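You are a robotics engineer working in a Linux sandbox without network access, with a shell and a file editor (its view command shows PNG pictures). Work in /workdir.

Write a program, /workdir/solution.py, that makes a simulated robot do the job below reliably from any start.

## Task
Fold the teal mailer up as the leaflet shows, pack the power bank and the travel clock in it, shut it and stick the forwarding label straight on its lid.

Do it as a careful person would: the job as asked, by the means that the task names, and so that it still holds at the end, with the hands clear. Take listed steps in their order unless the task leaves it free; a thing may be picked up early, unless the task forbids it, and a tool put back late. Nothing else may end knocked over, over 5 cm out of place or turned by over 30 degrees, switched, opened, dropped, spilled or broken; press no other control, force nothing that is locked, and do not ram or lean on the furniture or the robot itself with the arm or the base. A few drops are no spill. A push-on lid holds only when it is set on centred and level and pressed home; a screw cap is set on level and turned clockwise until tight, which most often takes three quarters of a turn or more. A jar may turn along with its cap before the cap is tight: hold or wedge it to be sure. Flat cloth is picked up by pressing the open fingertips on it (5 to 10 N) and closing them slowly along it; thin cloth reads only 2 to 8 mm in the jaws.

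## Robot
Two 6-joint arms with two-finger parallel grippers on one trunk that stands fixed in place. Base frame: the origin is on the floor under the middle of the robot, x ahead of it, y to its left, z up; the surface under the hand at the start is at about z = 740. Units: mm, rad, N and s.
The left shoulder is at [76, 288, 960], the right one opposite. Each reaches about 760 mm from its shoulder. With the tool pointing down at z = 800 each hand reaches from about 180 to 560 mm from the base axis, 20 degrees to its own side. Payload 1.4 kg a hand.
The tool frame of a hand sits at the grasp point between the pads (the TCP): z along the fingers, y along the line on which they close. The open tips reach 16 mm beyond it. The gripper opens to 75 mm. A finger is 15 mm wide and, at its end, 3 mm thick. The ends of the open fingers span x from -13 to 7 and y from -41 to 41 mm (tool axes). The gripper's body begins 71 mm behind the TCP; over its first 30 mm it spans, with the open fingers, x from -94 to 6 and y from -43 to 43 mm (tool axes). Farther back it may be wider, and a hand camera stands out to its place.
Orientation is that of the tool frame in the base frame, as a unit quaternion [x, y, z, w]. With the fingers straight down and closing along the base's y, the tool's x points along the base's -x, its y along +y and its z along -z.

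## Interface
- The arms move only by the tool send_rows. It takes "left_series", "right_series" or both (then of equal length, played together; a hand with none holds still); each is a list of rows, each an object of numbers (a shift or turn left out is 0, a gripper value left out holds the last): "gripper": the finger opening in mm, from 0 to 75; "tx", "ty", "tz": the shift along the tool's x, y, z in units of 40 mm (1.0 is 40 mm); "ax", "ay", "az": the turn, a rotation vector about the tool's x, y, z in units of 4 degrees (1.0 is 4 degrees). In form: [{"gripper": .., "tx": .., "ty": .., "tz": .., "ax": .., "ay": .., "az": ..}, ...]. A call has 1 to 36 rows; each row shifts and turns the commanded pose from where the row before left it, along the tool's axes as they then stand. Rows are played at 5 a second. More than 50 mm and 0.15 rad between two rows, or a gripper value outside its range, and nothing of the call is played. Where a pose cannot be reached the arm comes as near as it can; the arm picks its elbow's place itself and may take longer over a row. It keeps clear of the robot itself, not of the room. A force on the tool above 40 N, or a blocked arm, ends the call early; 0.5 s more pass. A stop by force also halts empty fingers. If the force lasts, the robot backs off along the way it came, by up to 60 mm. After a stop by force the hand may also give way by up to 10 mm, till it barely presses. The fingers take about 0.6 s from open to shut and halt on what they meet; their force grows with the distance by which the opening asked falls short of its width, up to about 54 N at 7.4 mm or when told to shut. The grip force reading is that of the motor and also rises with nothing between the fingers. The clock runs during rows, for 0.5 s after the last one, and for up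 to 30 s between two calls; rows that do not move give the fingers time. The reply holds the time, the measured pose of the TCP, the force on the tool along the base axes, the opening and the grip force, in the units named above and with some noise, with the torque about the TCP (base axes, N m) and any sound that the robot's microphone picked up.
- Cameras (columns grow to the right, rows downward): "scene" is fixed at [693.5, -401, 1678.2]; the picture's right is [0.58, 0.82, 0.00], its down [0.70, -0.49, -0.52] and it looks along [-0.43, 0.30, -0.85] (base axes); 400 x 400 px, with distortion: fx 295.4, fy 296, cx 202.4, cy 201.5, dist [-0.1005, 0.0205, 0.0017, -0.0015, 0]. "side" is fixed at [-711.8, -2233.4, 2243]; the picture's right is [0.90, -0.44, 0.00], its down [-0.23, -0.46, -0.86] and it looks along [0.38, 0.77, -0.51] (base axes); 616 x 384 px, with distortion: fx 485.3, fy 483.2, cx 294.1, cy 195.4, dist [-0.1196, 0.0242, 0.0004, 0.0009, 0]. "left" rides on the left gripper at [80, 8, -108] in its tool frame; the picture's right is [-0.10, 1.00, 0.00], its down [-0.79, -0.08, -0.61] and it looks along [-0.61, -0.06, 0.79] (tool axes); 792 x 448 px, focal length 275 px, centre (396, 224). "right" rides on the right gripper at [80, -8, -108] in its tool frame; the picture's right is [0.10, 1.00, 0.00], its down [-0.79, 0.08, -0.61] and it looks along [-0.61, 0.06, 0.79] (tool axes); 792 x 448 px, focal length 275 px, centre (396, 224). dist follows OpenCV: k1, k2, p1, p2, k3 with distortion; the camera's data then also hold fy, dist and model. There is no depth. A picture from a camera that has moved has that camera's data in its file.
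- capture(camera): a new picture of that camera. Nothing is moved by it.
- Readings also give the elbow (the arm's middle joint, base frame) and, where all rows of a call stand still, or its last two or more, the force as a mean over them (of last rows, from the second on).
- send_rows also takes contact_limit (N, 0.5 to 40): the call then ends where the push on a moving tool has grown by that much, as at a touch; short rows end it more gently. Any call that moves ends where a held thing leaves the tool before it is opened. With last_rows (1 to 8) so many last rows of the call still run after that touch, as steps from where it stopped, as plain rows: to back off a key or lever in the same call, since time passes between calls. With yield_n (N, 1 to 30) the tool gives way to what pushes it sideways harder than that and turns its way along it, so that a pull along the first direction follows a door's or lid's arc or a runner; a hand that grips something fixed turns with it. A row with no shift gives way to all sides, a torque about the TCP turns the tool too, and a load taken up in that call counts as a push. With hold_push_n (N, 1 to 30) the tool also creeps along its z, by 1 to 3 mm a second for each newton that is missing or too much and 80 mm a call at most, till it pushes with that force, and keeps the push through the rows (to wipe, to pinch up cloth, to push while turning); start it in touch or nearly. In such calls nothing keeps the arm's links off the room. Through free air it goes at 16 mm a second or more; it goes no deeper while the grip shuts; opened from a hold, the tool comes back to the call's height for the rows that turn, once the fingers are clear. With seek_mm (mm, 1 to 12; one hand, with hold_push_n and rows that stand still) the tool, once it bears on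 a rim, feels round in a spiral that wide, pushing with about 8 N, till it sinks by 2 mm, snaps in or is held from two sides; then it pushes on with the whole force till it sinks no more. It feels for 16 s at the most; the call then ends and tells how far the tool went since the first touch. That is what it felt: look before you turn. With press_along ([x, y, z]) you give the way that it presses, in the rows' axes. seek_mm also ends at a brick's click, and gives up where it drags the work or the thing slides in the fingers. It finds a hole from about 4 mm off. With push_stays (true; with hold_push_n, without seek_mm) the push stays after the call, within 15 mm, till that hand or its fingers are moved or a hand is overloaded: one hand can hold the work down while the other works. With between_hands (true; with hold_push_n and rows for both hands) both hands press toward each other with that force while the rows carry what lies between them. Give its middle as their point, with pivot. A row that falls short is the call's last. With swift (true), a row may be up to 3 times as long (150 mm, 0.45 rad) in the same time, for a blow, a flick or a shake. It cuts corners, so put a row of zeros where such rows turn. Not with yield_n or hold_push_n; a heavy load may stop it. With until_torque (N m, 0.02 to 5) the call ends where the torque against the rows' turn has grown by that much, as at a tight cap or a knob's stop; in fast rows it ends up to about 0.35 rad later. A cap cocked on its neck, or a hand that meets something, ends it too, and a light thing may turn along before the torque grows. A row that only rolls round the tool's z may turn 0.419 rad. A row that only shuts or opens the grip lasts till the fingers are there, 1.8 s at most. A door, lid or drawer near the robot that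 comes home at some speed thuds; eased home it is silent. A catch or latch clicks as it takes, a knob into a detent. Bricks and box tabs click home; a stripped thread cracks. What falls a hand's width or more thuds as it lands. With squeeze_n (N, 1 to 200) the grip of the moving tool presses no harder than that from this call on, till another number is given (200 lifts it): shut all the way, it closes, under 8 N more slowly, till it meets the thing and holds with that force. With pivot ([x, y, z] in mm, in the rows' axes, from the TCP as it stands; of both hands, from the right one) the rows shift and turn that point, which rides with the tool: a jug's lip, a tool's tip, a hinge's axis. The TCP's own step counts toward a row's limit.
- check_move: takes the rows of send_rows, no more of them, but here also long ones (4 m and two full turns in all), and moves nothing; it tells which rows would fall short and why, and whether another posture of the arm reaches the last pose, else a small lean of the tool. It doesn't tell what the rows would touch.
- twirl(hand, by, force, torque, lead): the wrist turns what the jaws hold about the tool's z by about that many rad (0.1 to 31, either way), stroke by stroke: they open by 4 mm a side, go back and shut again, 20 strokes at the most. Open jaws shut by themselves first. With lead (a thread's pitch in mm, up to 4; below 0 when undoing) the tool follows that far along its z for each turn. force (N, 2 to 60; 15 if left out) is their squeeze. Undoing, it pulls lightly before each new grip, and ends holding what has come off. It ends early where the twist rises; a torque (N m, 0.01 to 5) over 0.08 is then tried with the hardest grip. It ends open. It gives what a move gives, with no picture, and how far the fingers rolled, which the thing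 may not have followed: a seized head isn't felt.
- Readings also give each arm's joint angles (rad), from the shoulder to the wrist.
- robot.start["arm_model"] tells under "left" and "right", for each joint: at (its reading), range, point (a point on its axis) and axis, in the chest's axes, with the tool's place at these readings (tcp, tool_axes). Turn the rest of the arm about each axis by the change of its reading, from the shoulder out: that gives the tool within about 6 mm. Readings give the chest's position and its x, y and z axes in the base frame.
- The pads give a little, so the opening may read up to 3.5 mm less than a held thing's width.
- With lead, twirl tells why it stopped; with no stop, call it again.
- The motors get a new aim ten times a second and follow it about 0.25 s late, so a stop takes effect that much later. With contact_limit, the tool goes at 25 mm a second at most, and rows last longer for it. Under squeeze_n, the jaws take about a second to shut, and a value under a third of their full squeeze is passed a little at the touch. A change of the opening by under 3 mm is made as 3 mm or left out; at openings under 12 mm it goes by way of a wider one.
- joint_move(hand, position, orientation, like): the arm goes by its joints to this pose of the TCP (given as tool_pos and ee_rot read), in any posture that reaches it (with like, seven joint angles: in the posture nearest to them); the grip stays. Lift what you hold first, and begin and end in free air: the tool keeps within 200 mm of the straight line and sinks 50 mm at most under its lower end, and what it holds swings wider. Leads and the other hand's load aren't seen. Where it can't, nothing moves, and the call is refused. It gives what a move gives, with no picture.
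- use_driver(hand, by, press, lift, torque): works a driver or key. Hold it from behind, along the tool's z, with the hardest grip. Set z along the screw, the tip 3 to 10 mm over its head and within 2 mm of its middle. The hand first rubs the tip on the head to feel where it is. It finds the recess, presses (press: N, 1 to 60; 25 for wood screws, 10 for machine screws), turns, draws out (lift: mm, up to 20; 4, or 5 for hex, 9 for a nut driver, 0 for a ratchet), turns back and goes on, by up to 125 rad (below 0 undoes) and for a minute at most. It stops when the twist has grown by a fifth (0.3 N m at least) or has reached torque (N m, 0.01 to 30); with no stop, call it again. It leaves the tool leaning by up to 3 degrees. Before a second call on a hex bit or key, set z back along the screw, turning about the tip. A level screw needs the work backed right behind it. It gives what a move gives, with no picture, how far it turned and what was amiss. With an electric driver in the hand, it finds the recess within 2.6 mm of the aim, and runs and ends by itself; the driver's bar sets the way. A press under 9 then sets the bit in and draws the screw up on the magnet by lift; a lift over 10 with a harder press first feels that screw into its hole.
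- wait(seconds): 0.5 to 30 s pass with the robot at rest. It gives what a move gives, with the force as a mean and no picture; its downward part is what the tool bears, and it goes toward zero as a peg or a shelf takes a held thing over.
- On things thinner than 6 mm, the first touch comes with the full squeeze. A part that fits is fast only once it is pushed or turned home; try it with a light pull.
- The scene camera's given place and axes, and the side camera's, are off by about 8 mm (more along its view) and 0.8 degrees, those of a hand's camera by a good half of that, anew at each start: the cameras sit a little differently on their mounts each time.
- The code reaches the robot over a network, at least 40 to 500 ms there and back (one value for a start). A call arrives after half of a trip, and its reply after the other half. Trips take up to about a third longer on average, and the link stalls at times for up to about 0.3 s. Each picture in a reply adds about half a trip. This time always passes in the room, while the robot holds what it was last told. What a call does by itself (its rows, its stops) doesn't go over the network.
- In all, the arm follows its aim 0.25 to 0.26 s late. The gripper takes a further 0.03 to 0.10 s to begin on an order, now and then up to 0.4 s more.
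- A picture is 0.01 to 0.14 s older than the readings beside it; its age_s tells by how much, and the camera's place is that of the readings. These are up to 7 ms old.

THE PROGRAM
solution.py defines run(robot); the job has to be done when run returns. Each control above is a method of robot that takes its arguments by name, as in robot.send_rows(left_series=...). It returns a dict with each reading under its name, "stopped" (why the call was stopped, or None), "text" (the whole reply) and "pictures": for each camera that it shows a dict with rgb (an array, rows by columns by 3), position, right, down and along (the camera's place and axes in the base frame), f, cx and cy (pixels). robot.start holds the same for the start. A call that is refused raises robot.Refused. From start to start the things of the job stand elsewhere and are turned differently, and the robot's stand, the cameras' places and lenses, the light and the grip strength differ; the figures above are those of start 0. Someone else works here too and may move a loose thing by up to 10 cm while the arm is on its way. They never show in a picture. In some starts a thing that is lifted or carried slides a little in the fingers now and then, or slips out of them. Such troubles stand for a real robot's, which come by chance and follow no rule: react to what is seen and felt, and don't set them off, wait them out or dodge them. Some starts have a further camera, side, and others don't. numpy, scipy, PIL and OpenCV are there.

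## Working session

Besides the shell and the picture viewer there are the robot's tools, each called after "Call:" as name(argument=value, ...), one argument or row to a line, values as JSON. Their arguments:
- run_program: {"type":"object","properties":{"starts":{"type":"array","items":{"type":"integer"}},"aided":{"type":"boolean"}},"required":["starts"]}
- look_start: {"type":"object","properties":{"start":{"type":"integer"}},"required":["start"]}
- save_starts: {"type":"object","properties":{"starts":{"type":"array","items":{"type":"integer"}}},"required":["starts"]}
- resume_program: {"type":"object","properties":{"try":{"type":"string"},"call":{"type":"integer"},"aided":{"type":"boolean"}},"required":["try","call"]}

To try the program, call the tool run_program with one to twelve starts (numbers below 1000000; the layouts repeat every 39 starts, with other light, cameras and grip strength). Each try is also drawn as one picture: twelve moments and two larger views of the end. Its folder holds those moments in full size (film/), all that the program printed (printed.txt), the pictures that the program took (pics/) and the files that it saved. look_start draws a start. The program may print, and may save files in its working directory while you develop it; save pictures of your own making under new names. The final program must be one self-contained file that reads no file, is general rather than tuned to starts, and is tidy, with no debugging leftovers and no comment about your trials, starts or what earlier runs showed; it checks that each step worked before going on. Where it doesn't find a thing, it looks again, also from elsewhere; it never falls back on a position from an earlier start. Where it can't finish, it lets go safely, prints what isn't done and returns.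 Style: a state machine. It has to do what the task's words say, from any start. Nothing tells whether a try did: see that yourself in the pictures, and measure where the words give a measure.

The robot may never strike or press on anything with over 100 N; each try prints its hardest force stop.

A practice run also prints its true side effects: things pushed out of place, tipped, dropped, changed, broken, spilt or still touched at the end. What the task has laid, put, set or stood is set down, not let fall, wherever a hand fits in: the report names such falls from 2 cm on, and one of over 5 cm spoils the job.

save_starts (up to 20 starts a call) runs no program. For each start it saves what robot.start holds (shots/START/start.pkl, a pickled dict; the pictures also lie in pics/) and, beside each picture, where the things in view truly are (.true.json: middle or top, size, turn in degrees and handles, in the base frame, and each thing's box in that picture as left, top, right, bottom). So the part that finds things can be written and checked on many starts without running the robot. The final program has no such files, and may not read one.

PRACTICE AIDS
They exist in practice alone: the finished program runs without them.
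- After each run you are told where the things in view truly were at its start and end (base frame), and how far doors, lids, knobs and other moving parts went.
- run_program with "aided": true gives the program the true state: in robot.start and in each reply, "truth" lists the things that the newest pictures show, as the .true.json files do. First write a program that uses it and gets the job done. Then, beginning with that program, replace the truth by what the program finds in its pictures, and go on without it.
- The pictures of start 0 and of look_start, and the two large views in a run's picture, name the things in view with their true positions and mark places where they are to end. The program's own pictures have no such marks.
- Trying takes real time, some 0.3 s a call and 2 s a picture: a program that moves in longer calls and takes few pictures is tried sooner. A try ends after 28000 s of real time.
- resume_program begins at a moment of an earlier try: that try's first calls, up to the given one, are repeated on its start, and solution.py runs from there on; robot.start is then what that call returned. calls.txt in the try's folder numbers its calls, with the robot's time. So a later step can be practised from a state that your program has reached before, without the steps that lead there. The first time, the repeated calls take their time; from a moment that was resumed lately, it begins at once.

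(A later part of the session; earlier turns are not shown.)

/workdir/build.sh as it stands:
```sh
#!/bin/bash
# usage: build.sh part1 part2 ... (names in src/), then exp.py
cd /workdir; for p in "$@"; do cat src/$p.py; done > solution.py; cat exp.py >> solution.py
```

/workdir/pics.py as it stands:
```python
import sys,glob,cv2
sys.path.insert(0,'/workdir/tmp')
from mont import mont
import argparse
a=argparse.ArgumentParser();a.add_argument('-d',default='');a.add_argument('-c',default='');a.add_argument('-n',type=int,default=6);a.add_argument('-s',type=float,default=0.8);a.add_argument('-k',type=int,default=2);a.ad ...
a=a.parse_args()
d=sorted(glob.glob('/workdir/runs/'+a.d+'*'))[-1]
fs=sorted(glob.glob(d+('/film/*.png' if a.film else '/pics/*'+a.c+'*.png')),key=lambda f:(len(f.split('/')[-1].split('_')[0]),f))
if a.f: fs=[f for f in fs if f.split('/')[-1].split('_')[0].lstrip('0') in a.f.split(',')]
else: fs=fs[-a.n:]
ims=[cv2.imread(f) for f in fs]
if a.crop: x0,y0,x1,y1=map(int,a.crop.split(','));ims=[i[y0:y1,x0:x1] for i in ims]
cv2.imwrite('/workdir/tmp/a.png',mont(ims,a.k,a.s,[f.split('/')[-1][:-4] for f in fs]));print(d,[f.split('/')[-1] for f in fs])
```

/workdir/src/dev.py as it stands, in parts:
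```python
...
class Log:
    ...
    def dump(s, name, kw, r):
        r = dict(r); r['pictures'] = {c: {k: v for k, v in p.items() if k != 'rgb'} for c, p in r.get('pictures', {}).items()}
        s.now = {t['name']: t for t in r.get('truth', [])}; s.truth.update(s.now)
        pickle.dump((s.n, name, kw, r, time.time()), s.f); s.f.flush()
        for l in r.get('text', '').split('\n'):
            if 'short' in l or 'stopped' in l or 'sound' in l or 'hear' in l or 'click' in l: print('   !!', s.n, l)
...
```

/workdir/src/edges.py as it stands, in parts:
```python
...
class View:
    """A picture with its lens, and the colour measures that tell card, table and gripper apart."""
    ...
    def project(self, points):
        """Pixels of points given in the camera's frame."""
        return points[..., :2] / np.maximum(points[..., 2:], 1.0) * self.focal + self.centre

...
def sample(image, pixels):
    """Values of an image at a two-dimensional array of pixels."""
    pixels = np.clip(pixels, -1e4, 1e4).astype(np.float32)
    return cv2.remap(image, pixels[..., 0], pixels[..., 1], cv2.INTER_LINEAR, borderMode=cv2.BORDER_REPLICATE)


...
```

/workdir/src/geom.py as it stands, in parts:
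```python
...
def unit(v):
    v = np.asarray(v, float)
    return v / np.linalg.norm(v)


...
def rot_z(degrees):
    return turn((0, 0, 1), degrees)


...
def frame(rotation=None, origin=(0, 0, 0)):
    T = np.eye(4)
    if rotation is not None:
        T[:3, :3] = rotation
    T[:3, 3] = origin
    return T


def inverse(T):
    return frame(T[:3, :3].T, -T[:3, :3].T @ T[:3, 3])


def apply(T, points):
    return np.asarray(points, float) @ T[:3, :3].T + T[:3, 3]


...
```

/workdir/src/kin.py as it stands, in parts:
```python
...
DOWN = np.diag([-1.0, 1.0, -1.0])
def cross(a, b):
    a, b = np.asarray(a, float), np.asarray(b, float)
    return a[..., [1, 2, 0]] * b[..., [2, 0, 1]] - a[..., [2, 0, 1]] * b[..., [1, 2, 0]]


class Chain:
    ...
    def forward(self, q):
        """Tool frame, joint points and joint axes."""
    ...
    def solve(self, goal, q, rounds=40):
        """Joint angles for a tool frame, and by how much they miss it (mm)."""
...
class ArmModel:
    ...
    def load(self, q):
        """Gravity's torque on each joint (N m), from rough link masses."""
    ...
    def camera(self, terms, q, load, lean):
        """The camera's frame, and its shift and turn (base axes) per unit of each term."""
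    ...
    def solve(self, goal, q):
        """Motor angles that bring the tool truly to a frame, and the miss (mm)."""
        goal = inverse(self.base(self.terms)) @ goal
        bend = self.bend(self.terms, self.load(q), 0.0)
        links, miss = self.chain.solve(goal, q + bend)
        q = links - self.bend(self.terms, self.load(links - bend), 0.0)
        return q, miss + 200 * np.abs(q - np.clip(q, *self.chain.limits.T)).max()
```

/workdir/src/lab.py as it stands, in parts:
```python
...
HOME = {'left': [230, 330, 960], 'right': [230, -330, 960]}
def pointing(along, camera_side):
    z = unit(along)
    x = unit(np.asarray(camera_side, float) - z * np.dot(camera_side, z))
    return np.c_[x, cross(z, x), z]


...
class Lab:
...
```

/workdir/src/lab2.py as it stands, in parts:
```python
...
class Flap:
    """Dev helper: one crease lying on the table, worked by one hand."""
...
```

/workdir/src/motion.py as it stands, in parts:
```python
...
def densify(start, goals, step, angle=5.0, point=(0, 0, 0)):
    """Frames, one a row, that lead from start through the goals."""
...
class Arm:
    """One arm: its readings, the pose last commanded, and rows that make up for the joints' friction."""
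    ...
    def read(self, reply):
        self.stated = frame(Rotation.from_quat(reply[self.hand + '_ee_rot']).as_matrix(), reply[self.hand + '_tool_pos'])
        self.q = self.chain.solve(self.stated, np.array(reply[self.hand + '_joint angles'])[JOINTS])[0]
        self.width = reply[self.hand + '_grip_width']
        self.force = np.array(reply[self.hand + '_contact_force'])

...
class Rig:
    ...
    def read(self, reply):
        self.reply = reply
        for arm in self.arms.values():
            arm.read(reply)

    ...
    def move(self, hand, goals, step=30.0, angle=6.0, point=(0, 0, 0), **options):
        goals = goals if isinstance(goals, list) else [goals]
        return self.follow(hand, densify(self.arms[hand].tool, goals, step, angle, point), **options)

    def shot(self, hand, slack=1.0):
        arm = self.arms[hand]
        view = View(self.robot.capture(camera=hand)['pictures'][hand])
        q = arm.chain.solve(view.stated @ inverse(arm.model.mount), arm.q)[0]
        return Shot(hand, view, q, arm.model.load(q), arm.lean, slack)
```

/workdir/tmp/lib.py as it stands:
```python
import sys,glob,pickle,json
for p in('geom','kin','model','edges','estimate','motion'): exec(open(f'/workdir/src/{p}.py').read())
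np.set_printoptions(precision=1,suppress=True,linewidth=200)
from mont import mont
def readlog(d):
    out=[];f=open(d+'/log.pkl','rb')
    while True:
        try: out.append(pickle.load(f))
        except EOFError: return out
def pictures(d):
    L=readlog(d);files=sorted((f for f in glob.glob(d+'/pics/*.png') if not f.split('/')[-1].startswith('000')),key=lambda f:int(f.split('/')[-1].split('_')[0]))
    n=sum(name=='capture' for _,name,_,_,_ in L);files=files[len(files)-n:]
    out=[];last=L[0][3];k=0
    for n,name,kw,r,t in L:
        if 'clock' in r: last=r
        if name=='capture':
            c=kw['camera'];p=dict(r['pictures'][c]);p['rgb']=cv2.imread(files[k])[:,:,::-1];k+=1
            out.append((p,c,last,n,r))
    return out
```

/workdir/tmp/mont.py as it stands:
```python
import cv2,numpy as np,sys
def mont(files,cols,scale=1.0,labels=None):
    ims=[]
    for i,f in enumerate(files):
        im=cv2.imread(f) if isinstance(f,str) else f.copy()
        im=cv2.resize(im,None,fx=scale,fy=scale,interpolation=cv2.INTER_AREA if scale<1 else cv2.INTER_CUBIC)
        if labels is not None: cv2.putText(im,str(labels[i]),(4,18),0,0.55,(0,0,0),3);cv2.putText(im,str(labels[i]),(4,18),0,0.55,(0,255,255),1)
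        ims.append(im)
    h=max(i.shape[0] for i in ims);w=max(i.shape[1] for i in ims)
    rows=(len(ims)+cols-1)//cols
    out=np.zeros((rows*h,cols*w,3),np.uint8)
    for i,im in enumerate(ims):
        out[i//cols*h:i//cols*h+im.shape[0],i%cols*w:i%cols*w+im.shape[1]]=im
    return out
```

```bash
cd /workdir
cat tmp/rect.py; python3 - <<'EOF'
import json
d=json.load(open('/workdir/shots/3/pics/000_scene.true.json'))
for t in d['things']: print(t)
EOF
```

```text
import cv2,json,numpy as np
def loadcam(f):
    j=json.load(open(f[:-4]+'.json')); j['rgb']=cv2.imread(f)[:,:,::-1].copy()
    return j
def Hplane(c,o,ex,ey):
    R=np.array([c['right'],c['down'],c['along']]);K=np.array([[c['f'],0,c['cx']],[0,c['f'],c['cy']],[0,0,1]])
    return K@R@np.array([ex,ey,np.array(o)-c['position']]).T
def rect(c,H,s=2.5,x0=-240,x1=240,y0=-140,y1=300):
    A=np.array([[1/s,0,x0],[0,-1/s,y1],[0,0,1]])
    return cv2.warpPerspective(c['rgb'][:,:,::-1],H@A,(int((x1-x0)*s),int((y1-y0)*s)),flags=cv2.INTER_CUBIC|cv2.WARP_INVERSE_MAP)
def grid(im,s=2.5,x0=-240,x1=240,y0=-140,y1=300,step=20):
    for x in range(x0,x1,step):
        for y in range(y0,y1,step):
            cv2.circle(im,(int((x-x0)*s),int((y1-y)*s)),1,(0,0,255),-1)
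        cv2.putText(im,str(x),(int((x-x0)*s)-10,12),0,0.35,(255,255,255),1)
    for y in range(y0,y1,step): cv2.putText(im,str(y),(0,int((y1-y)*s)+4),0,0.35,(255,255,255),1)
    return im
{'name': 'teal mailer', 'centre': [458.0, 48.0, 741.0], 'size': [176.0, 113.0, 3.0], 'yaw': -90.0, 'tilt': 0, 'foot_top_z': [740.0, 743.0], 'box': [153, 219, 221, 270]}
{'name': 'power bank', 'centre': [457.0, -260.0, 748.0], 'size': [46.0, 88.0, 17.0], 'yaw': -92.0, 'tilt': 0, 'foot_top_z': [740.0, 757.0], 'box': [115, 321, 170, 353]}
{'name': 'teal mailer inside', 'top': [462.0, 48.0, 743.0], 'size': [132.0, 86.0], 'yaw': -90.0}
{'name': 'travel clock', 'centre': [588.0, -161.0, 749.0], 'size': [54.0, 72.0, 18.0], 'yaw': -71.0, 'tilt': 0, 'foot_top_z': [740.0, 758.0], 'box': [206, 298, 247, 326]}
{'name': 'forwarding label', 'centre': [588.0, 305.0, 815.0], 'size': [100.0, 70.0, 0.0], 'yaw': -66.0, 'tilt': 0, 'foot_top_z': [815.0, 816.0], 'box': [246, 162, 281, 181]}
{'name': 'teal mailer left front ear', 'centre': [371.0, 157.0, 741.0], 'handles': [[374.0, 177.0, 741.0]], 'moves': 'turns', 'axis': [1.0, 0.01, 0.0], 'pivot': [369.0, 132.0, 741.0], 'now': -0.0, 'shut_open': [90.0, 0.0], 'box': [153, 207, 180, 219]}
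{'name': 'teal mailer front wall', 'centre': [371.0, 47.0, 741.0], 'moves': 'turns', 'axis': [-0.01, 1.0, 0.0], 'pivot': [402.0, 48.0, 741.0], 'now': 0.0, 'shut_open': [90.0, 0.0], 'box': [127, 216, 176, 261]}
{'name': 'teal mailer left outer wall', 'centre': [457.0, 168.0, 741.0], 'moves': 'turns', 'axis': [1.0, 0.01, 0.0], 'pivot': [457.0, 136.0, 741.0], 'now': -0.0, 'shut_open': [90.0, 0.0], 'box': [176, 206, 227, 225]}
{'name': 'teal mailer left wall top', 'centre': [457.0, 203.0, 741.0], 'moves': 'turns', 'axis': [1.0, 0.01, 0.0], 'pivot': [457.0, 199.0, 741.0], 'now': -0.0, 'shut_open': [90.0, 0.0], 'box': [185, 205, 225, 212]}
{'name': 'teal mailer left inner wall', 'centre': [457.0, 237.0, 741.0], 'handles': [[456.0, 261.0, 741.0]], 'moves': 'turns', 'axis': [1.0, 0.01, 0.0], 'pivot': [457.0, 206.0, 741.0], 'now': 0.0, 'shut_open': [90.0, 0.0], 'box': [185, 194, 229, 210]}
{'name': 'teal mailer right front ear', 'centre': [373.0, -63.0, 741.0], 'handles': [[377.0, -82.0, 741.0]], 'moves': 'turns', 'axis': [-1.0, -0.01, 0.0], 'pivot': [370.0, -37.0, 741.0], 'now': -0.0, 'shut_open': [90.0, 0.0], 'box': [125, 257, 152, 276]}
{'name': 'teal mailer left back ear', 'centre': [544.0, 159.0, 741.0], 'handles': [[540.0, 178.0, 741.0]], 'moves': 'turns', 'axis': [1.0, 0.01, 0.0], 'pivot': [546.0, 134.0, 741.0], 'now': 0.0, 'shut_open': [90.0, 0.0], 'box': [222, 215, 246, 229]}
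{'name': 'teal mailer right outer wall', 'centre': [459.0, -72.0, 741.0], 'moves': 'turns', 'axis': [-1.0, -0.01, 0.0], 'pivot': [459.0, -40.0, 741.0], 'now': -0.0, 'shut_open': [90.0, 0.0], 'box': [143, 262, 204, 290]}
{'name': 'teal mailer back wall', 'centre': [546.0, 49.0, 741.0], 'moves': 'turns', 'axis': [0.01, -1.0, 0.0], 'pivot': [515.0, 49.0, 741.0], 'now': -0.0, 'shut_open': [90.0, 0.0], 'box': [205, 226, 246, 274]}
{'name': 'teal mailer right wall top', 'centre': [460.0, -107.0, 741.0], 'moves': 'turns', 'axis': [-1.0, -0.01, 0.0], 'pivot': [460.0, -103.0, 741.0], 'now': -0.0, 'shut_open': [90.0, 0.0], 'box': [144, 280, 196, 291]}
{'name': 'teal mailer right back ear', 'centre': [546.0, -61.0, 741.0], 'handles': [[542.0, -81.0, 741.0]], 'moves': 'turns', 'axis': [-1.0, -0.01, 0.0], 'pivot': [548.0, -36.0, 741.0], 'now': -0.0, 'shut_open': [90.0, 0.0], 'box': [201, 269, 233, 289]}
```

```bash
cd /workdir && cat > tmp/top.py <<'EOF'
import sys;sys.path.insert(0,'/workdir/tmp')
from lib import *
ims=[];names=[]
for s in map(int,sys.argv[1:]):
    st=pickle.load(open(f'/workdir/shots/{s}/start.pkl','rb'));v=View(st['pictures']['scene'])
    k=3.6;u,w=np.meshgrid(np.arange(380),np.arange(260))
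    P=np.stack([900-w*k,684-u*k,np.full(u.shape,740.)],-1)
    im=sample(np.ascontiguousarray(v.rgb[:,:,::-1]),v.project(apply(inverse(v.stated),P)))
    for x in range(0,900,100):
        for y in range(-600,700,100): cv2.circle(im,(int((684-y)/k),int((900-x)/k)),1,(0,0,255) if (x,y)!=(400,0) else (0,255,255),-1)
    ims.append(im);names.append(str(s))
cv2.imwrite('/workdir/tmp/a.png',mont(ims,5,1,names))
EOF
python3 tmp/top.py $(seq 0 19)
```

```text
(no output)
```

View /workdir/tmp/a.png

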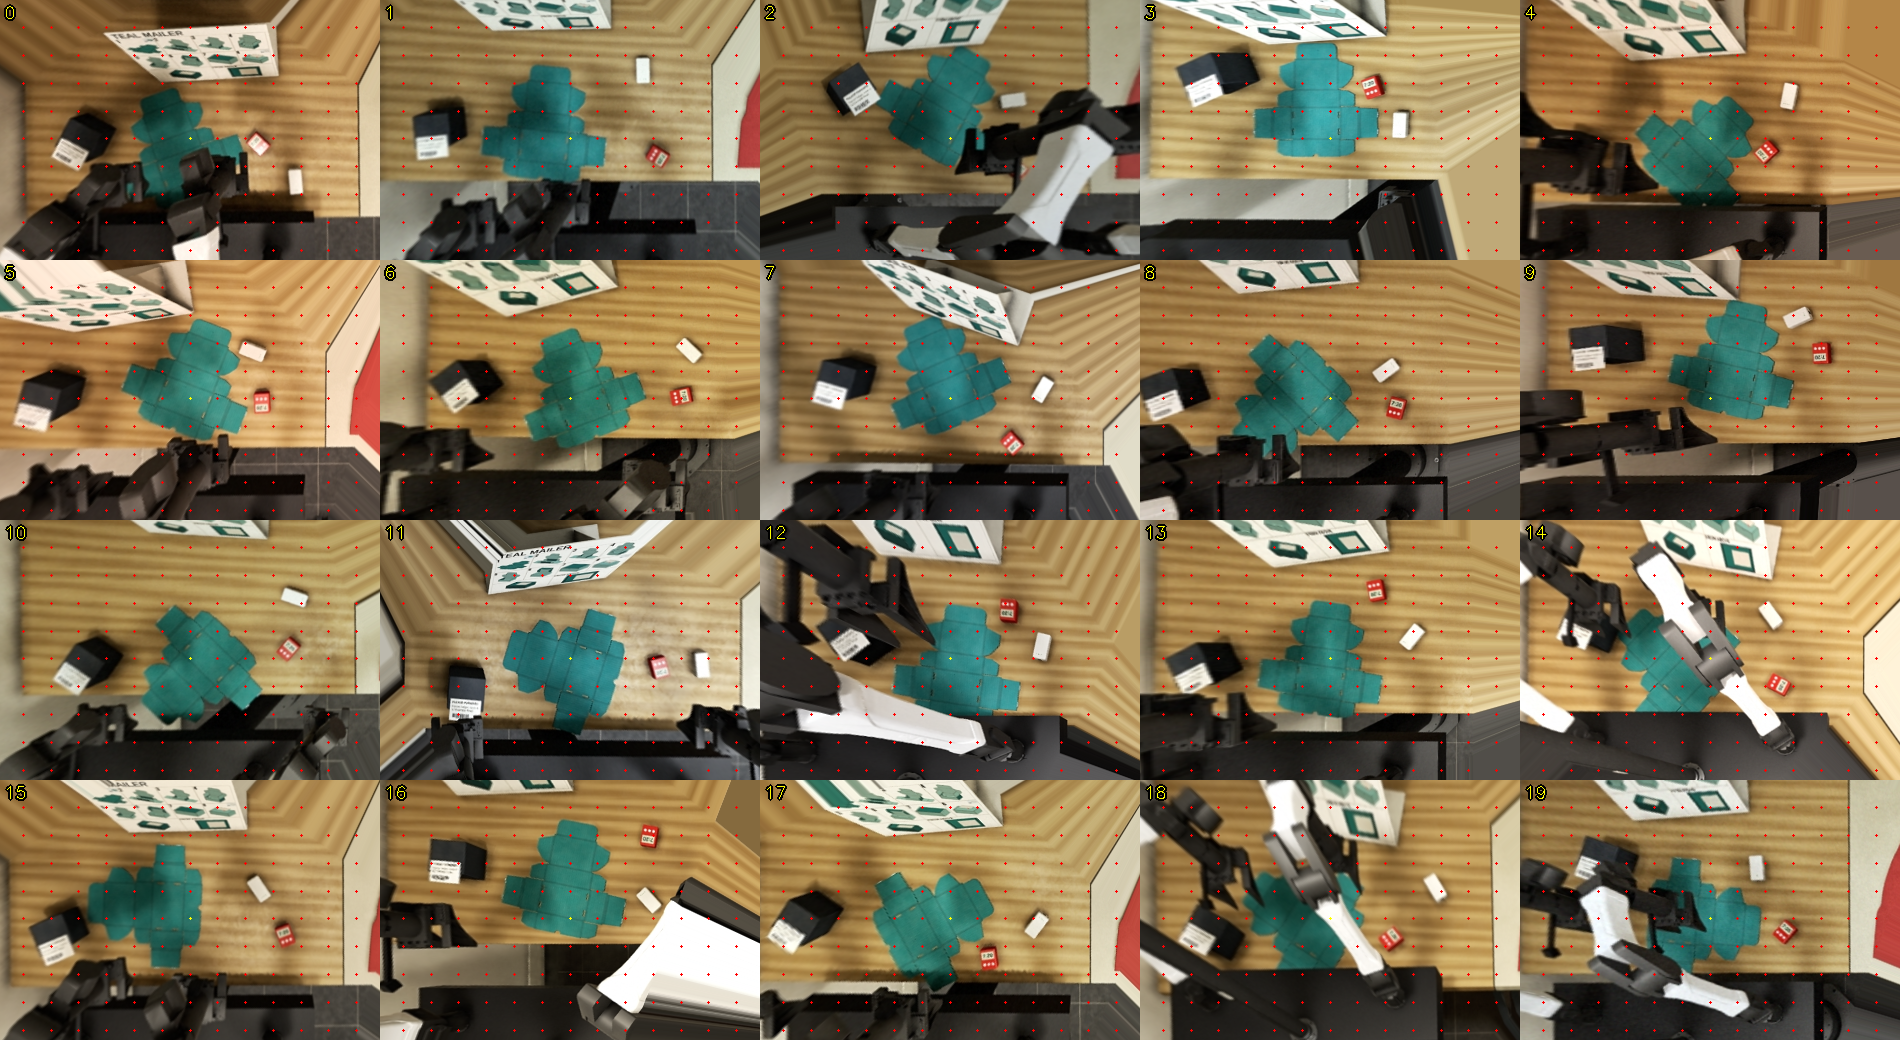

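```bash
cd /workdir && cat > exp.py <<'EOF'

def run(robot):
    L = Lab(robot, '/workdir/runs/008_start3/ck_cal.pkl'); rig = L.rig; A, B = L.arms['left'], L.arms['right']
    R = pointing(unit([0.15, 1, 0.55]), (0, 0, 1))
    rig.move('right', [frame(pointing(unit([0.3, 1, -0.5]), (-1, 0, 0.5)), [380, -130, 900]), frame(pointing(unit([0.15, 1, 0.35]), (0, 0, 1)), [400, -20, 860])], rest=3)
    rec = []
    for w in (0, 75):
        for roll in (-90, -45, 0, 45, 90):
            rig.move('left', frame(rot_z(roll - 12) @ DOWN, [400, 200, 790]), opening=w, rest=4)
            s = rig.shot('right'); C = B.model.camera(B.model.terms, s.q, s.load, s.lean)[0]
            rec.append(dict(w=w, roll=roll, rgb=s.view.rgb, f=s.view.focal, c=s.view.centre, C=C, T=A.tool, q=A.q, P=A.chain.forward(A.q)))
    pickle.dump(rec, open('rec.pkl', 'wb'))
EOF
./build.sh geom kin model edges estimate motion dev lab lab2 && python3 dry.py; python3 - <<'EOF'
import sys;sys.path.insert(0,'/workdir/tmp')
from lib import *
st=pickle.load(open('/workdir/shots/3/start.pkl','rb'));a=Arm('left',st)
print(np.degrees(a.chain.limits).T);T,P,A=a.chain.forward(np.zeros(6));print(T,P,A,sep='\n')
T,P,A=a.chain.forward(a.q);print(np.degrees(a.q),apply(inverse(T),P))
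EOF
```

```text
[[-148.  -88.    2.  -88.    2. -118.]
 [ 173.  118.  175.   88.  178.  118.]]
[[   1.    -0.    -0.    63.9]
 [  -0.    -0.    -1.   133.6]
 [   0.     1.    -0.  1542.9]
 [   0.     0.     0.     1. ]]
[[  60.   299.9  919. ]
 [  80.   299.8  959.9]
 [  80.   299.8 1223.9]
 [  20.   299.9 1468.8]
 [ -19.5  299.9 1542.9]
 [  20.   264.6 1542.9]]
[[ 0.  0. -1.]
 [ 0.  1.  0.]
 [ 0.  1. -0.]
 [ 0.  1.  0.]
 [-1.  0.  0.]
 [ 0.  1.  0.]]
[29.5 12.9 90.3 76.9 90.5 29.1] [[ 245.9  158.9   61.1]
 [ 228.3  149.5   20.1]
 [ 176.2  122.9 -237.3]
 [ -44.2    0.5 -240.3]
 [ -78.5  -19.2 -166.2]
 [ -43.9   -0.  -131. ]]Traceback (most recent call last):
  File "/workdir/dry.py", line 43, in <module>
    f=Fake();S['run'](f);print('dry ok, clock',round(f.clock))
             ~~~~~~~~^^^
  File "/workdir/solution.py", line 875, in run
    rig.move('right', [frame(pointing(unit([0.3, 1, -0.5]), (-1, 0, 0.5)), [380, -130, 900]), frame(pointing(unit([0.15, 1, 0.35]), (0, 0, 1)), [400, -20, 860])], rest=3)
    ~~~~~~~~^^^^^^^^^^^^^^^^^^^^^^^^^^^^^^^^^^^^^^^^^^^^^^^^^^^^^^^^^^^^^^^^^^^^^^^^^^^^^^^^^^^^^^^^^^^^^^^^^^^^^^^^^^^^^^^^^^^^^^^^^^^^^^^^^^^^^^^^^^^^^^^^^^^^^^^^^^^^^^
  File "/workdir/solution.py", line 694, in move
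    return self.follow(hand, densify(self.arms[hand].tool, goals, step, angle, point), **options)
           ~~~~~~~~~~~^^^^^^^^^^^^^^^^^^^^^^^^^^^^^^^^^^^^^^^^^^^^^^^^^^^^^^^^^^^^^^^^^^^^^^^^^^^
  File "/workdir/solution.py", line 690, in follow
    return self.play({hand: arm.commands(arm.joint_path(frames))}, {hand: opening}, rest, **options)
                                         ~~~~~~~~~~~~~~^^^^^^^^
  File "/workdir/solution.py", line 622, in joint_path
    raise Unreachable(f'the {self.hand} hand cannot reach {np.round(T[:3, 3])}')
<run_path>.Unreachable: the right hand cannot reach [390. -75. 880.]
```

```bash
cd /workdir && python3 - <<'EOF'
s=open('exp.py').read()
import re
a=s.index("    rig.move('right'");b=s.index("    rec = []")
s=s[:a]+"    rig.move('right', [frame(pointing(unit([0.3, .3, -1]), (0, -1, 0)), [400, -230, 920]), frame(pointing(unit([0.6, .8, 0.0]), (0.8, -0.6, 0)), [440, -20, 900])], rest=3)\n"+s[b:]
s=s.replace("[400, 200, 790]","[380, 190, 800]")
open('exp.py','w').write(s)
EOF
./build.sh geom kin model edges estimate motion dev lab lab2 && python3 dry.py 2>&1 | tail -1
```

```text
<run_path>.Unreachable: the right hand cannot reach [437. -35. 901.]
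```

```bash
cd /workdir && python3 - <<'EOF'
import sys;sys.path.insert(0,'/workdir/tmp')
from lib import *
exec(open('/workdir/src/lab.py').read().split('class Lab')[0])
st=pickle.load(open('/workdir/shots/3/start.pkl','rb'));a=Arm('right',st)
q=a.q
for T in densify(a.tool,[frame(DOWN,HOME['right']),frame(pointing(unit([0.3, .3, -1]), (0, -1, 0)), [400, -230, 920]), frame(pointing(unit([0.6, .8, 0.0]), (0.8, -0.6, 0)), [440, -20, 900])],60,12):
    q,m=a.model.solve(T,q);print(np.degrees(q),round(m,1))
EOF
```

```text
[-30.9  13.6  94.7  71.4  90.5 -30.3] 0.0
[-25.3   4.4 105.2  70.4  90.4 -24.9] 0.0
[-17.8  -4.1 113.4  71.   90.3 -17.6] 0.0
[ -7.8 -11.4 119.4  72.6  90.1  -7.9] 0.0
[ -2.4 -10.2 119.1  68.4  89.6 -13.7] 0.0
[  2.2  -8.9 118.9  64.2  89.1 -20.6] 0.0
[  5.8  -7.5 118.7  59.8  88.3 -28.3] 0.0
[  8.6  -6.  118.7  55.4  87.1 -36.8] 0.0
[ 10.6  -4.3 118.6  51.2  85.5 -46.1] 0.0
[ 11.9  -2.3 118.4  47.2  83.4 -56. ] 0.0
[ 12.6   0.  117.9  43.6  80.8 -66.4] 0.0
[ 12.8   2.8 116.9  40.7  77.9 -77.4] 0.0
[ 16.9  -2.  126.6  25.1  77.  -77.5] 0.0
[ 20.9  -4.5 135.8   7.8  76.7 -78. ] 0.0
[ 24.8  -3.3 143.9 -12.   76.8 -79. ] 0.0
[ 28.3   2.9 150.  -34.4  76.7 -80.8] 0.0
[ 31.2  14.4 152.9 -58.5  76.1 -83.4] 0.0
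[ 33.6  29.2 151.4 -81.1  74.7 -86.5] 0.0
[ 35.3  43.3 146.3 -88.7  72.2 -89.7] 60.9
```

```bash
cd /workdir && sed -i 's/unit(\[0.6, .8, 0.0\]), (0.8, -0.6, 0)), \[440, -20, 900\]/unit([0.6, .8, -0.2]), (0.8, -0.6, 0)), [440, -20, 910]/' exp.py && ./build.sh geom kin model edges estimate motion dev lab lab2 && python3 dry.py 2>&1 | tail -1
```

```text
dry ok, clock 45
```

Call:
resume_program(
  try="008_start3",
  call=28,
  aided=true,
)

```text
start 3: the program ran to its end; ended at 105 s after 21 calls; force stops 0; side effects: none; picture: runs/024_start3/film.png
truly, at the start (base frame, mm): teal mailer middle [458.0, 48.0, 741.0], turned -90.0 degrees; power bank middle [457.0, -260.0, 748.0], turned -92.0 degrees; teal mailer inside top [462.0, 48.0, 743.0], turned -90.0 degrees; travel clock middle [588.0, -161.0, 749.0], turned -71.0 degrees; forwarding label middle [588.0, 305.0, 815.0], turned -66.0 degrees; teal mailer left front ear middle [371.0, 157.0, 741.0], turned to -0.0 degrees (shut 90.0, open 0.0); teal mailer front wall middle [371.0, 47.0, 741.0], turned to 0.0 degrees (shut 90.0, open 0.0); teal mailer left outer wall middle [457.0, 168.0, 741.0], turned to -0.0 degrees (shut 90.0, open 0.0); teal mailer left wall top middle [457.0, 203.0, 741.0], turned to -0.0 degrees (shut 90.0, open 0.0); teal mailer left inner wall middle [457.0, 237.0, 741.0], turned to 0.0 degrees (shut 90.0, open 0.0); teal mailer right front ear middle [373.0, -63.0, 741.0], turned to -0.0 degrees (shut 90.0, open 0.0); teal mailer left back ear middle [544.0, 159.0, 741.0], turned to 0.0 degrees (shut 90.0, open 0.0); teal mailer right outer wall middle [459.0, -72.0, 741.0], turned to -0.0 degrees (shut 90.0, open 0.0); teal mailer back wall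 middle [546.0, 49.0, 741.0], turned to -0.0 degrees (shut 90.0, open 0.0); teal mailer right wall top middle [460.0, -107.0, 741.0], turned to -0.0 degrees (shut 90.0, open 0.0); teal mailer right back ear middle [546.0, -61.0, 741.0], turned to -0.0 degrees (shut 90.0, open 0.0)
truly, at the end (base frame, mm): teal mailer middle [458.0, 48.0, 741.0], turned -90.0 degrees; power bank middle [457.0, -260.0, 748.0], turned -92.0 degrees; teal mailer inside top [462.0, 48.0, 743.0], turned -90.0 degrees; travel clock middle [588.0, -161.0, 749.0], turned -71.0 degrees; forwarding label middle [588.0, 305.0, 815.0], turned -66.0 degrees; teal mailer left front ear middle [371.0, 157.0, 741.0], turned to -0.0 degrees (shut 90.0, open 0.0); teal mailer left wall top middle [457.0, 203.0, 741.0], turned to -0.0 degrees (shut 90.0, open 0.0); teal mailer left inner wall middle [457.0, 237.0, 741.0], turned to 0.0 degrees (shut 90.0, open 0.0); teal mailer left outer wall middle [457.0, 168.0, 741.0], turned to -0.0 degrees (shut 90.0, open 0.0); teal mailer front wall middle [371.0, 47.0, 741.0], turned to 0.0 degrees (shut 90.0, open 0.0); teal mailer right outer wall middle [459.0, -72.0, 741.0], turned to -0.0 degrees (shut 90.0, open 0.0); teal mailer right front ear middle [373.0, -63.0, 741.0], turned to -0.0 degrees (shut 90.0, open 0.0); teal mailer left back ear middle [544.0, 159.0, 741.0], turned to 0.0 degrees (shut 90.0, open 0.0); teal mailer right wall top middle [460.0, -107.0, 741.0], turned to -0.0 degrees (shut 90.0, open 0.0); teal mailer back wall middle [546.0, 49.0, 741.0], turned to -0.0 degrees (shut 90.0, open 0.0); teal mailer right back ear middle [546.0, -61.0, 741.0], turned to -0.0 degrees (shut 90.0, open 0.0)
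truly, parts that move: teal mailer left front ear turns from 90 (shut) to 0 (open) degrees: -0 at the start, -0 to -0 on the way, -0 at the end; teal mailer front wall turns from 90 (shut) to 0 (open) degrees: 0 at the start, 0 to 0 on the way, 0 at the end; teal mailer left outer wall turns from 90 (shut) to 0 (open) degrees: -0 at the start, -0 to -0 on the way, -0 at the end; teal mailer left wall top turns from 90 (shut) to 0 (open) degrees: -0 at the start, -0 to -0 on the way, -0 at the end; teal mailer left inner wall turns from 90 (shut) to 0 (open) degrees: 0 at the start, 0 to 0 on the way, 0 at the end; teal mailer right front ear turns from 90 (shut) to 0 (open) degrees: -0 at the start, -0 to -0 on the way, -0 at the end; teal mailer left back ear turns from 90 (shut) to 0 (open) degrees: 0 at the start, 0 to 0 on the way, 0 at the end; teal mailer right outer wall turns from 90 (shut) to 0 (open) degrees: -0 at the start, -0 to -0 on the way, -0 at the end
```

```bash
cd /workdir && python3 pics.py -c right -n 10 -s 0.6 -k 4
```

```text
/workdir/runs/024_start3 ['041_right.png', '044_right.png', '047_right.png', '049_right.png', '052_right.png', '055_right.png', '057_right.png', '060_right.png', '062_right.png', '065_right.png']
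```

View /workdir/tmp/a.png

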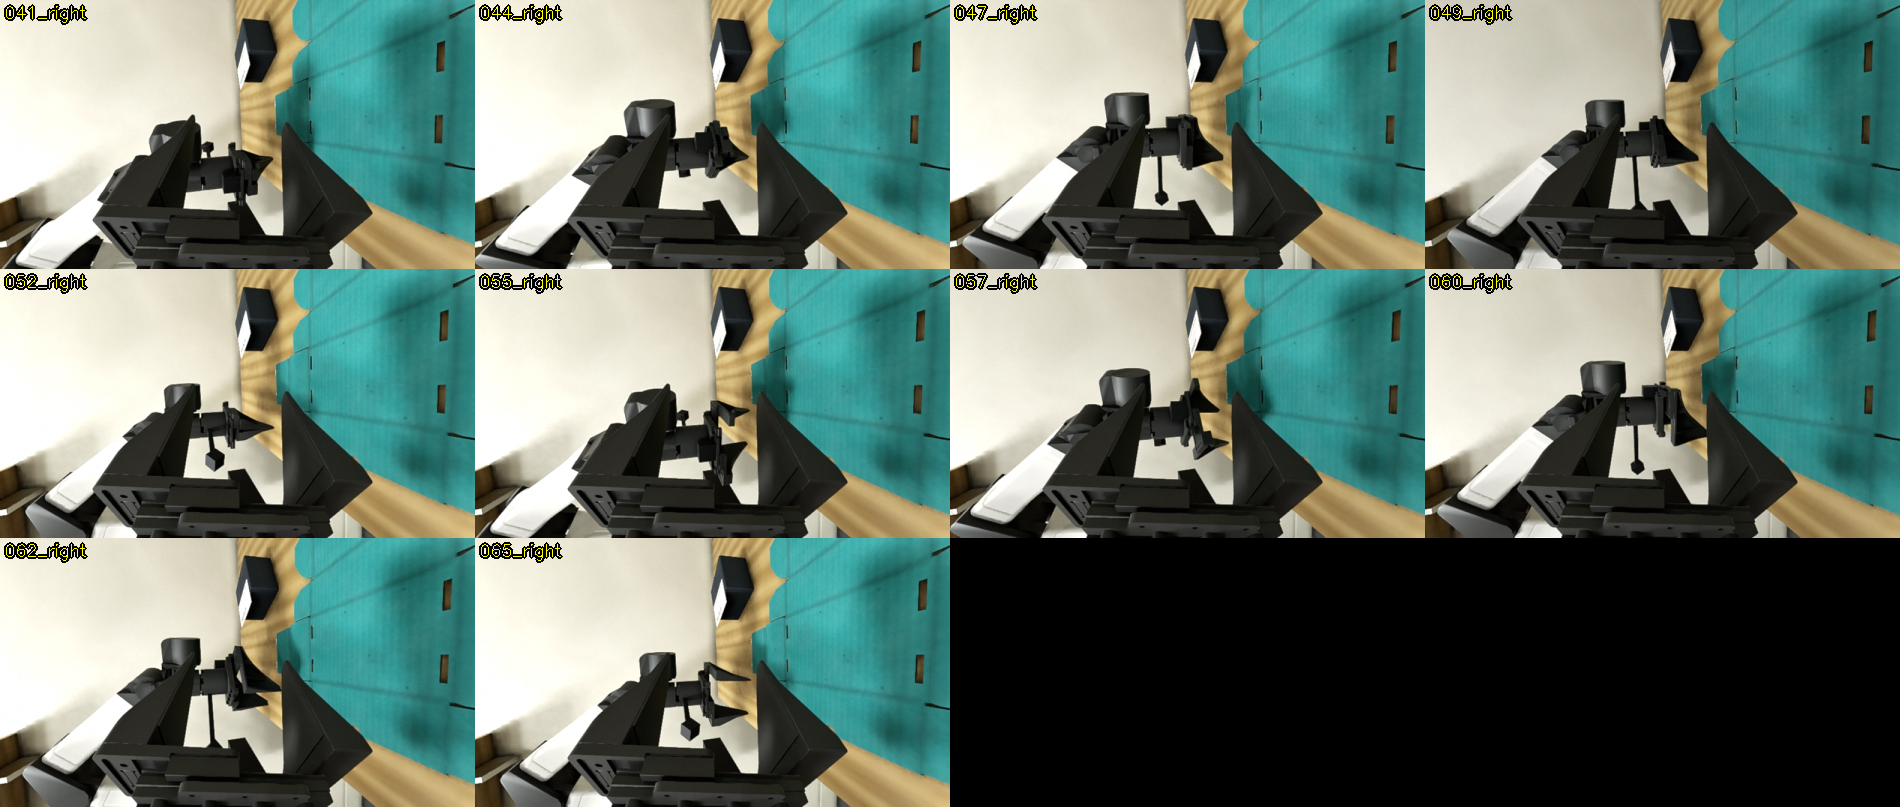

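```bash
cd /workdir && cat > tmp/hand.py <<'EOF'
import sys;sys.path.insert(0,'/workdir/tmp')
from lib import *
rec=pickle.load(open('/workdir/runs/024_start3/rec.pkl','rb'))
ims=[]
k=2.2
for i,plane,off in((2,'x',0),(4,'y',-5),(9,'y',-5)):
    r=rec[i];u,w=np.meshgrid(np.arange(int(260*k))/k-140,np.arange(int(340*k))/k-310)
    P=np.stack([u,0*u+off,w],-1) if plane=='x' else np.stack([0*u+off,u+10,w],-1)
    X=apply(inverse(r['C'])@r['T'],P);px=X[...,:2]/X[...,2:]*r['f']+r['c']
    im=cv2.remap(np.ascontiguousarray(r['rgb'][:,:,::-1]),px[...,0].astype('f4'),px[...,1].astype('f4'),cv2.INTER_CUBIC)
    im=(255*(im/255.)**0.55).astype('u1')
    o=0 if plane=='x' else 10
    for a in range(-120,121,20):
        cv2.putText(im,str(a),(int((a+140-o)*k)-12,12),0,.35,(0,0,255),1)
        for z in range(-300,21,20): cv2.circle(im,(int((a+140-o)*k),int((z+310)*k)),1,(0,0,255),-1);cv2.putText(im,str(z),(0,int((z+310)*k)+4),0,.35,(0,0,255),1)
    print(apply(inverse(r['T']),r['C'][:3,3]));ims.append(im)
cv2.imwrite('/workdir/tmp/a.png',np.hstack(ims))
EOF
python3 tmp/hand.py
```

```text
[-135.3 -314.8 -138.4]
[ 315.2 -135.3 -138.1]
[ 312.  -136.6 -138.5]
```

View /workdir/tmp/a.png

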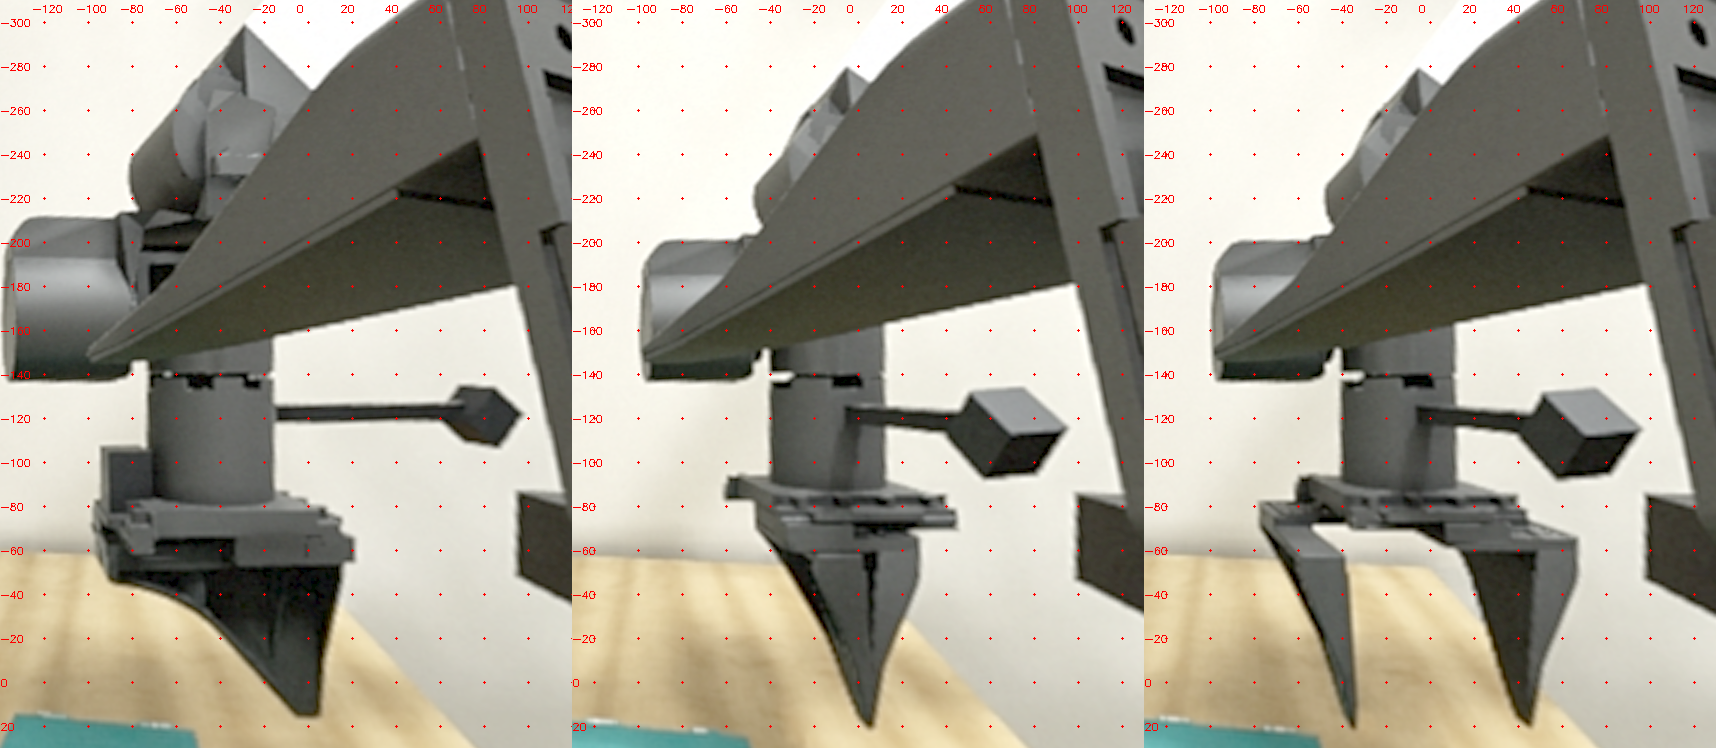

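```bash
cd /workdir && cat > src/body.py <<'EOF'


# ---------------------------------------------------------------- the arms' bulk, as balls

FINGER_BALLS = np.array([(-2, 1.5, 13, 3), (3, 1.5, 13, 3), (-8, 3, 4, 4.5), (2, 3, 4, 4.5), (-17, 4, -7, 6), (-7, 4, -7, 6),
                         (3, 4, -7, 6), (-28, 6, -21, 8), (-13, 6, -21, 8), (3, 6, -21, 8), (-42, 8, -37, 10),
                         (-20, 8, -37, 10), (3, 9, -37, 11), (-80, 10, -55, 12), (-58, 10, -52, 13), (-36, 10, -54, 13),
                         (-15, 10, -54, 13), (4, 10, -54, 13)], float)
HAND_BALLS = np.array([(x, y, -77, 17) for x in (-82, -55, -30, -6) for y in (-30, 0, 30)]
                      + [(-44, 0, z, 31) for z in (-105, -130, -155, -180)] + [(-83, 0, -98, 16)]
                      + [(x, 0, -123, 6) for x in (-5, 8, 21, 34, 47, 60)] + [(83, 0, -120, 21)], float)


def balls(chain, q, opening):
    """Centres and radii of balls that cover an arm at these link angles: fingers, hand, wrist, forearm, upper arm."""
    T, points, axes = chain.forward(q)
    fingers = FINGER_BALLS + (0, opening / 2, 0, 0)
    hand = np.r_[fingers, fingers * (1, -1, 1, 1), HAND_BALLS]
    wrist = apply(T, (-43.9, 0, -166))
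    outward = unit(points[4] - wrist)
    links = [(wrist + 45 * outward, 36), (wrist + 72 * outward, 38), ((points[3] + points[4]) / 2, 32),
             (points[3] + 15 * axes[3], 38), (points[3] - 15 * axes[3], 38)]
    crook = points[2] + 60 * unit(cross(axes[2], points[2] - points[3]) + 0.245 * (points[3] - points[2]))
    links += [(crook + t * (points[3] - crook), 36) for t in np.linspace(0, 0.86, 7)]
    links += [(points[1] + t * (points[2] - points[1]), 48) for t in np.linspace(0.2, 1, 5)]
    return np.r_[np.c_[apply(T, hand[:, :3]), hand[:, 3]], [(*centre, radius) for centre, radius in links]]


def gaps(a, b):
    return np.linalg.norm(a[:, None, :3] - b[:, :3], axis=2) - a[:, 3:] - b[:, 3]
EOF
cat > tmp/t9.py <<'EOF'
import sys,re;sys.path.insert(0,'/workdir/tmp')
from lib import *
exec(open('/workdir/src/body.py').read())
st=pickle.load(open('/workdir/shots/3/start.pkl','rb'));A=Arm('left',st);B=Arm('right',st)
T,P,ax=A.chain.forward(np.zeros(6));print(balls(A.chain,np.zeros(6),0)[-17:])
rec=[r for r in pickle.load(open('/workdir/runs/020_start3/rec.pkl','rb')) if r['kind']=='hit' and r['qa'] is not None and not re.search(r'left hand would fall short: row [12]\D',r['text'])]
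print(len(rec))
def nm(i): return 'tip' if i%18<7 and i<36 else 'fin' if i<36 else 'palm' if i<48 else 'cyl' if i<53 else 'cam' if i<60 else 'wrist' if i<65 else 'arm'
D={}
for r in rec:
    g=gaps(balls(A.chain,r['qa'],r['w'][0]),balls(B.chain,r['qb'],r['w'][1]));i,j=np.unravel_index(g.argmin(),g.shape)
    D.setdefault(tuple(sorted((nm(i),nm(j)))),[]).append(g.min())
for k,v in sorted(D.items()): print(k,len(v),np.percentile(v,[0,25,50,75,100]))
EOF
python3 tmp/t9.py
```

```text
[[ -24.9  299.9 1542.9   36. ]
 [ -51.9  300.1 1542.9   38. ]
 [   0.3  299.9 1505.9   32. ]
 [  20.   314.9 1468.8   38. ]
 [  20.   284.9 1468.8   38. ]
 [  20.   299.8 1223.9   36. ]
 [  20.   299.8 1259.    36. ]
 [  20.   299.8 1294.1   36. ]
 [  20.   299.8 1329.2   36. ]
 [  20.   299.9 1364.3   36. ]
 [  20.   299.9 1399.4   36. ]
 [  20.   299.9 1434.5   36. ]
 [  80.   299.8 1012.7   48. ]
 [  80.   299.8 1065.5   48. ]
 [  80.   299.8 1118.3   48. ]
 [  80.   299.8 1171.1   48. ]
 [  80.   299.8 1223.9   48. ]]
300
('arm', 'wrist') 3 [-14.9  -7.1   0.8   4.8   8.9]
('cam', 'cam') 2 [-22.  -20.1 -18.2 -16.3 -14.4]
('cam', 'cyl') 19 [-36.9 -27.9 -20.1 -15.1  -9.3]
('cam', 'fin') 4 [-24.3 -23.1 -22.2 -20.9 -18.3]
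('cam', 'palm') 10 [-32.4 -22.2 -18.1 -16.6  -8.2]
('cam', 'tip') 1 [1.7 1.7 1.7 1.7 1.7]
('cam', 'wrist') 22 [-24.8 -21.3 -14.1  -9.2   5.6]
('cyl', 'fin') 13 [-37.1 -30.1 -27.2 -21.1   1.3]
('cyl', 'palm') 18 [-38.1 -27.3 -25.6 -22.1 -17.8]
('cyl', 'tip') 1 [-19.4 -19.4 -19.4 -19.4 -19.4]
('cyl', 'wrist') 12 [-14.1 -10.5  -7.2  -5.5  -4.9]
('fin', 'fin') 8 [-18.4 -15.2 -11.8 -10.3  -8.3]
('fin', 'palm') 41 [-25.7 -20.7 -18.7 -15.2  -3.9]
('fin', 'tip') 3 [-14.3 -13.7 -13.1 -11.4  -9.7]
('fin', 'wrist') 17 [-12.1  -4.4  -3.5  -1.1   3. ]
('palm', 'palm') 38 [-30.4 -22.5 -20.1 -16.9 -10. ]
('palm', 'tip') 1 [-16.3 -16.3 -16.3 -16.3 -16.3]
('palm', 'wrist') 19 [-18.7 -10.2  -7.5  -4.1   1.9]
('wrist', 'wrist') 68 [-24.3 -16.6 -12.2  -6.7   4. ]
```

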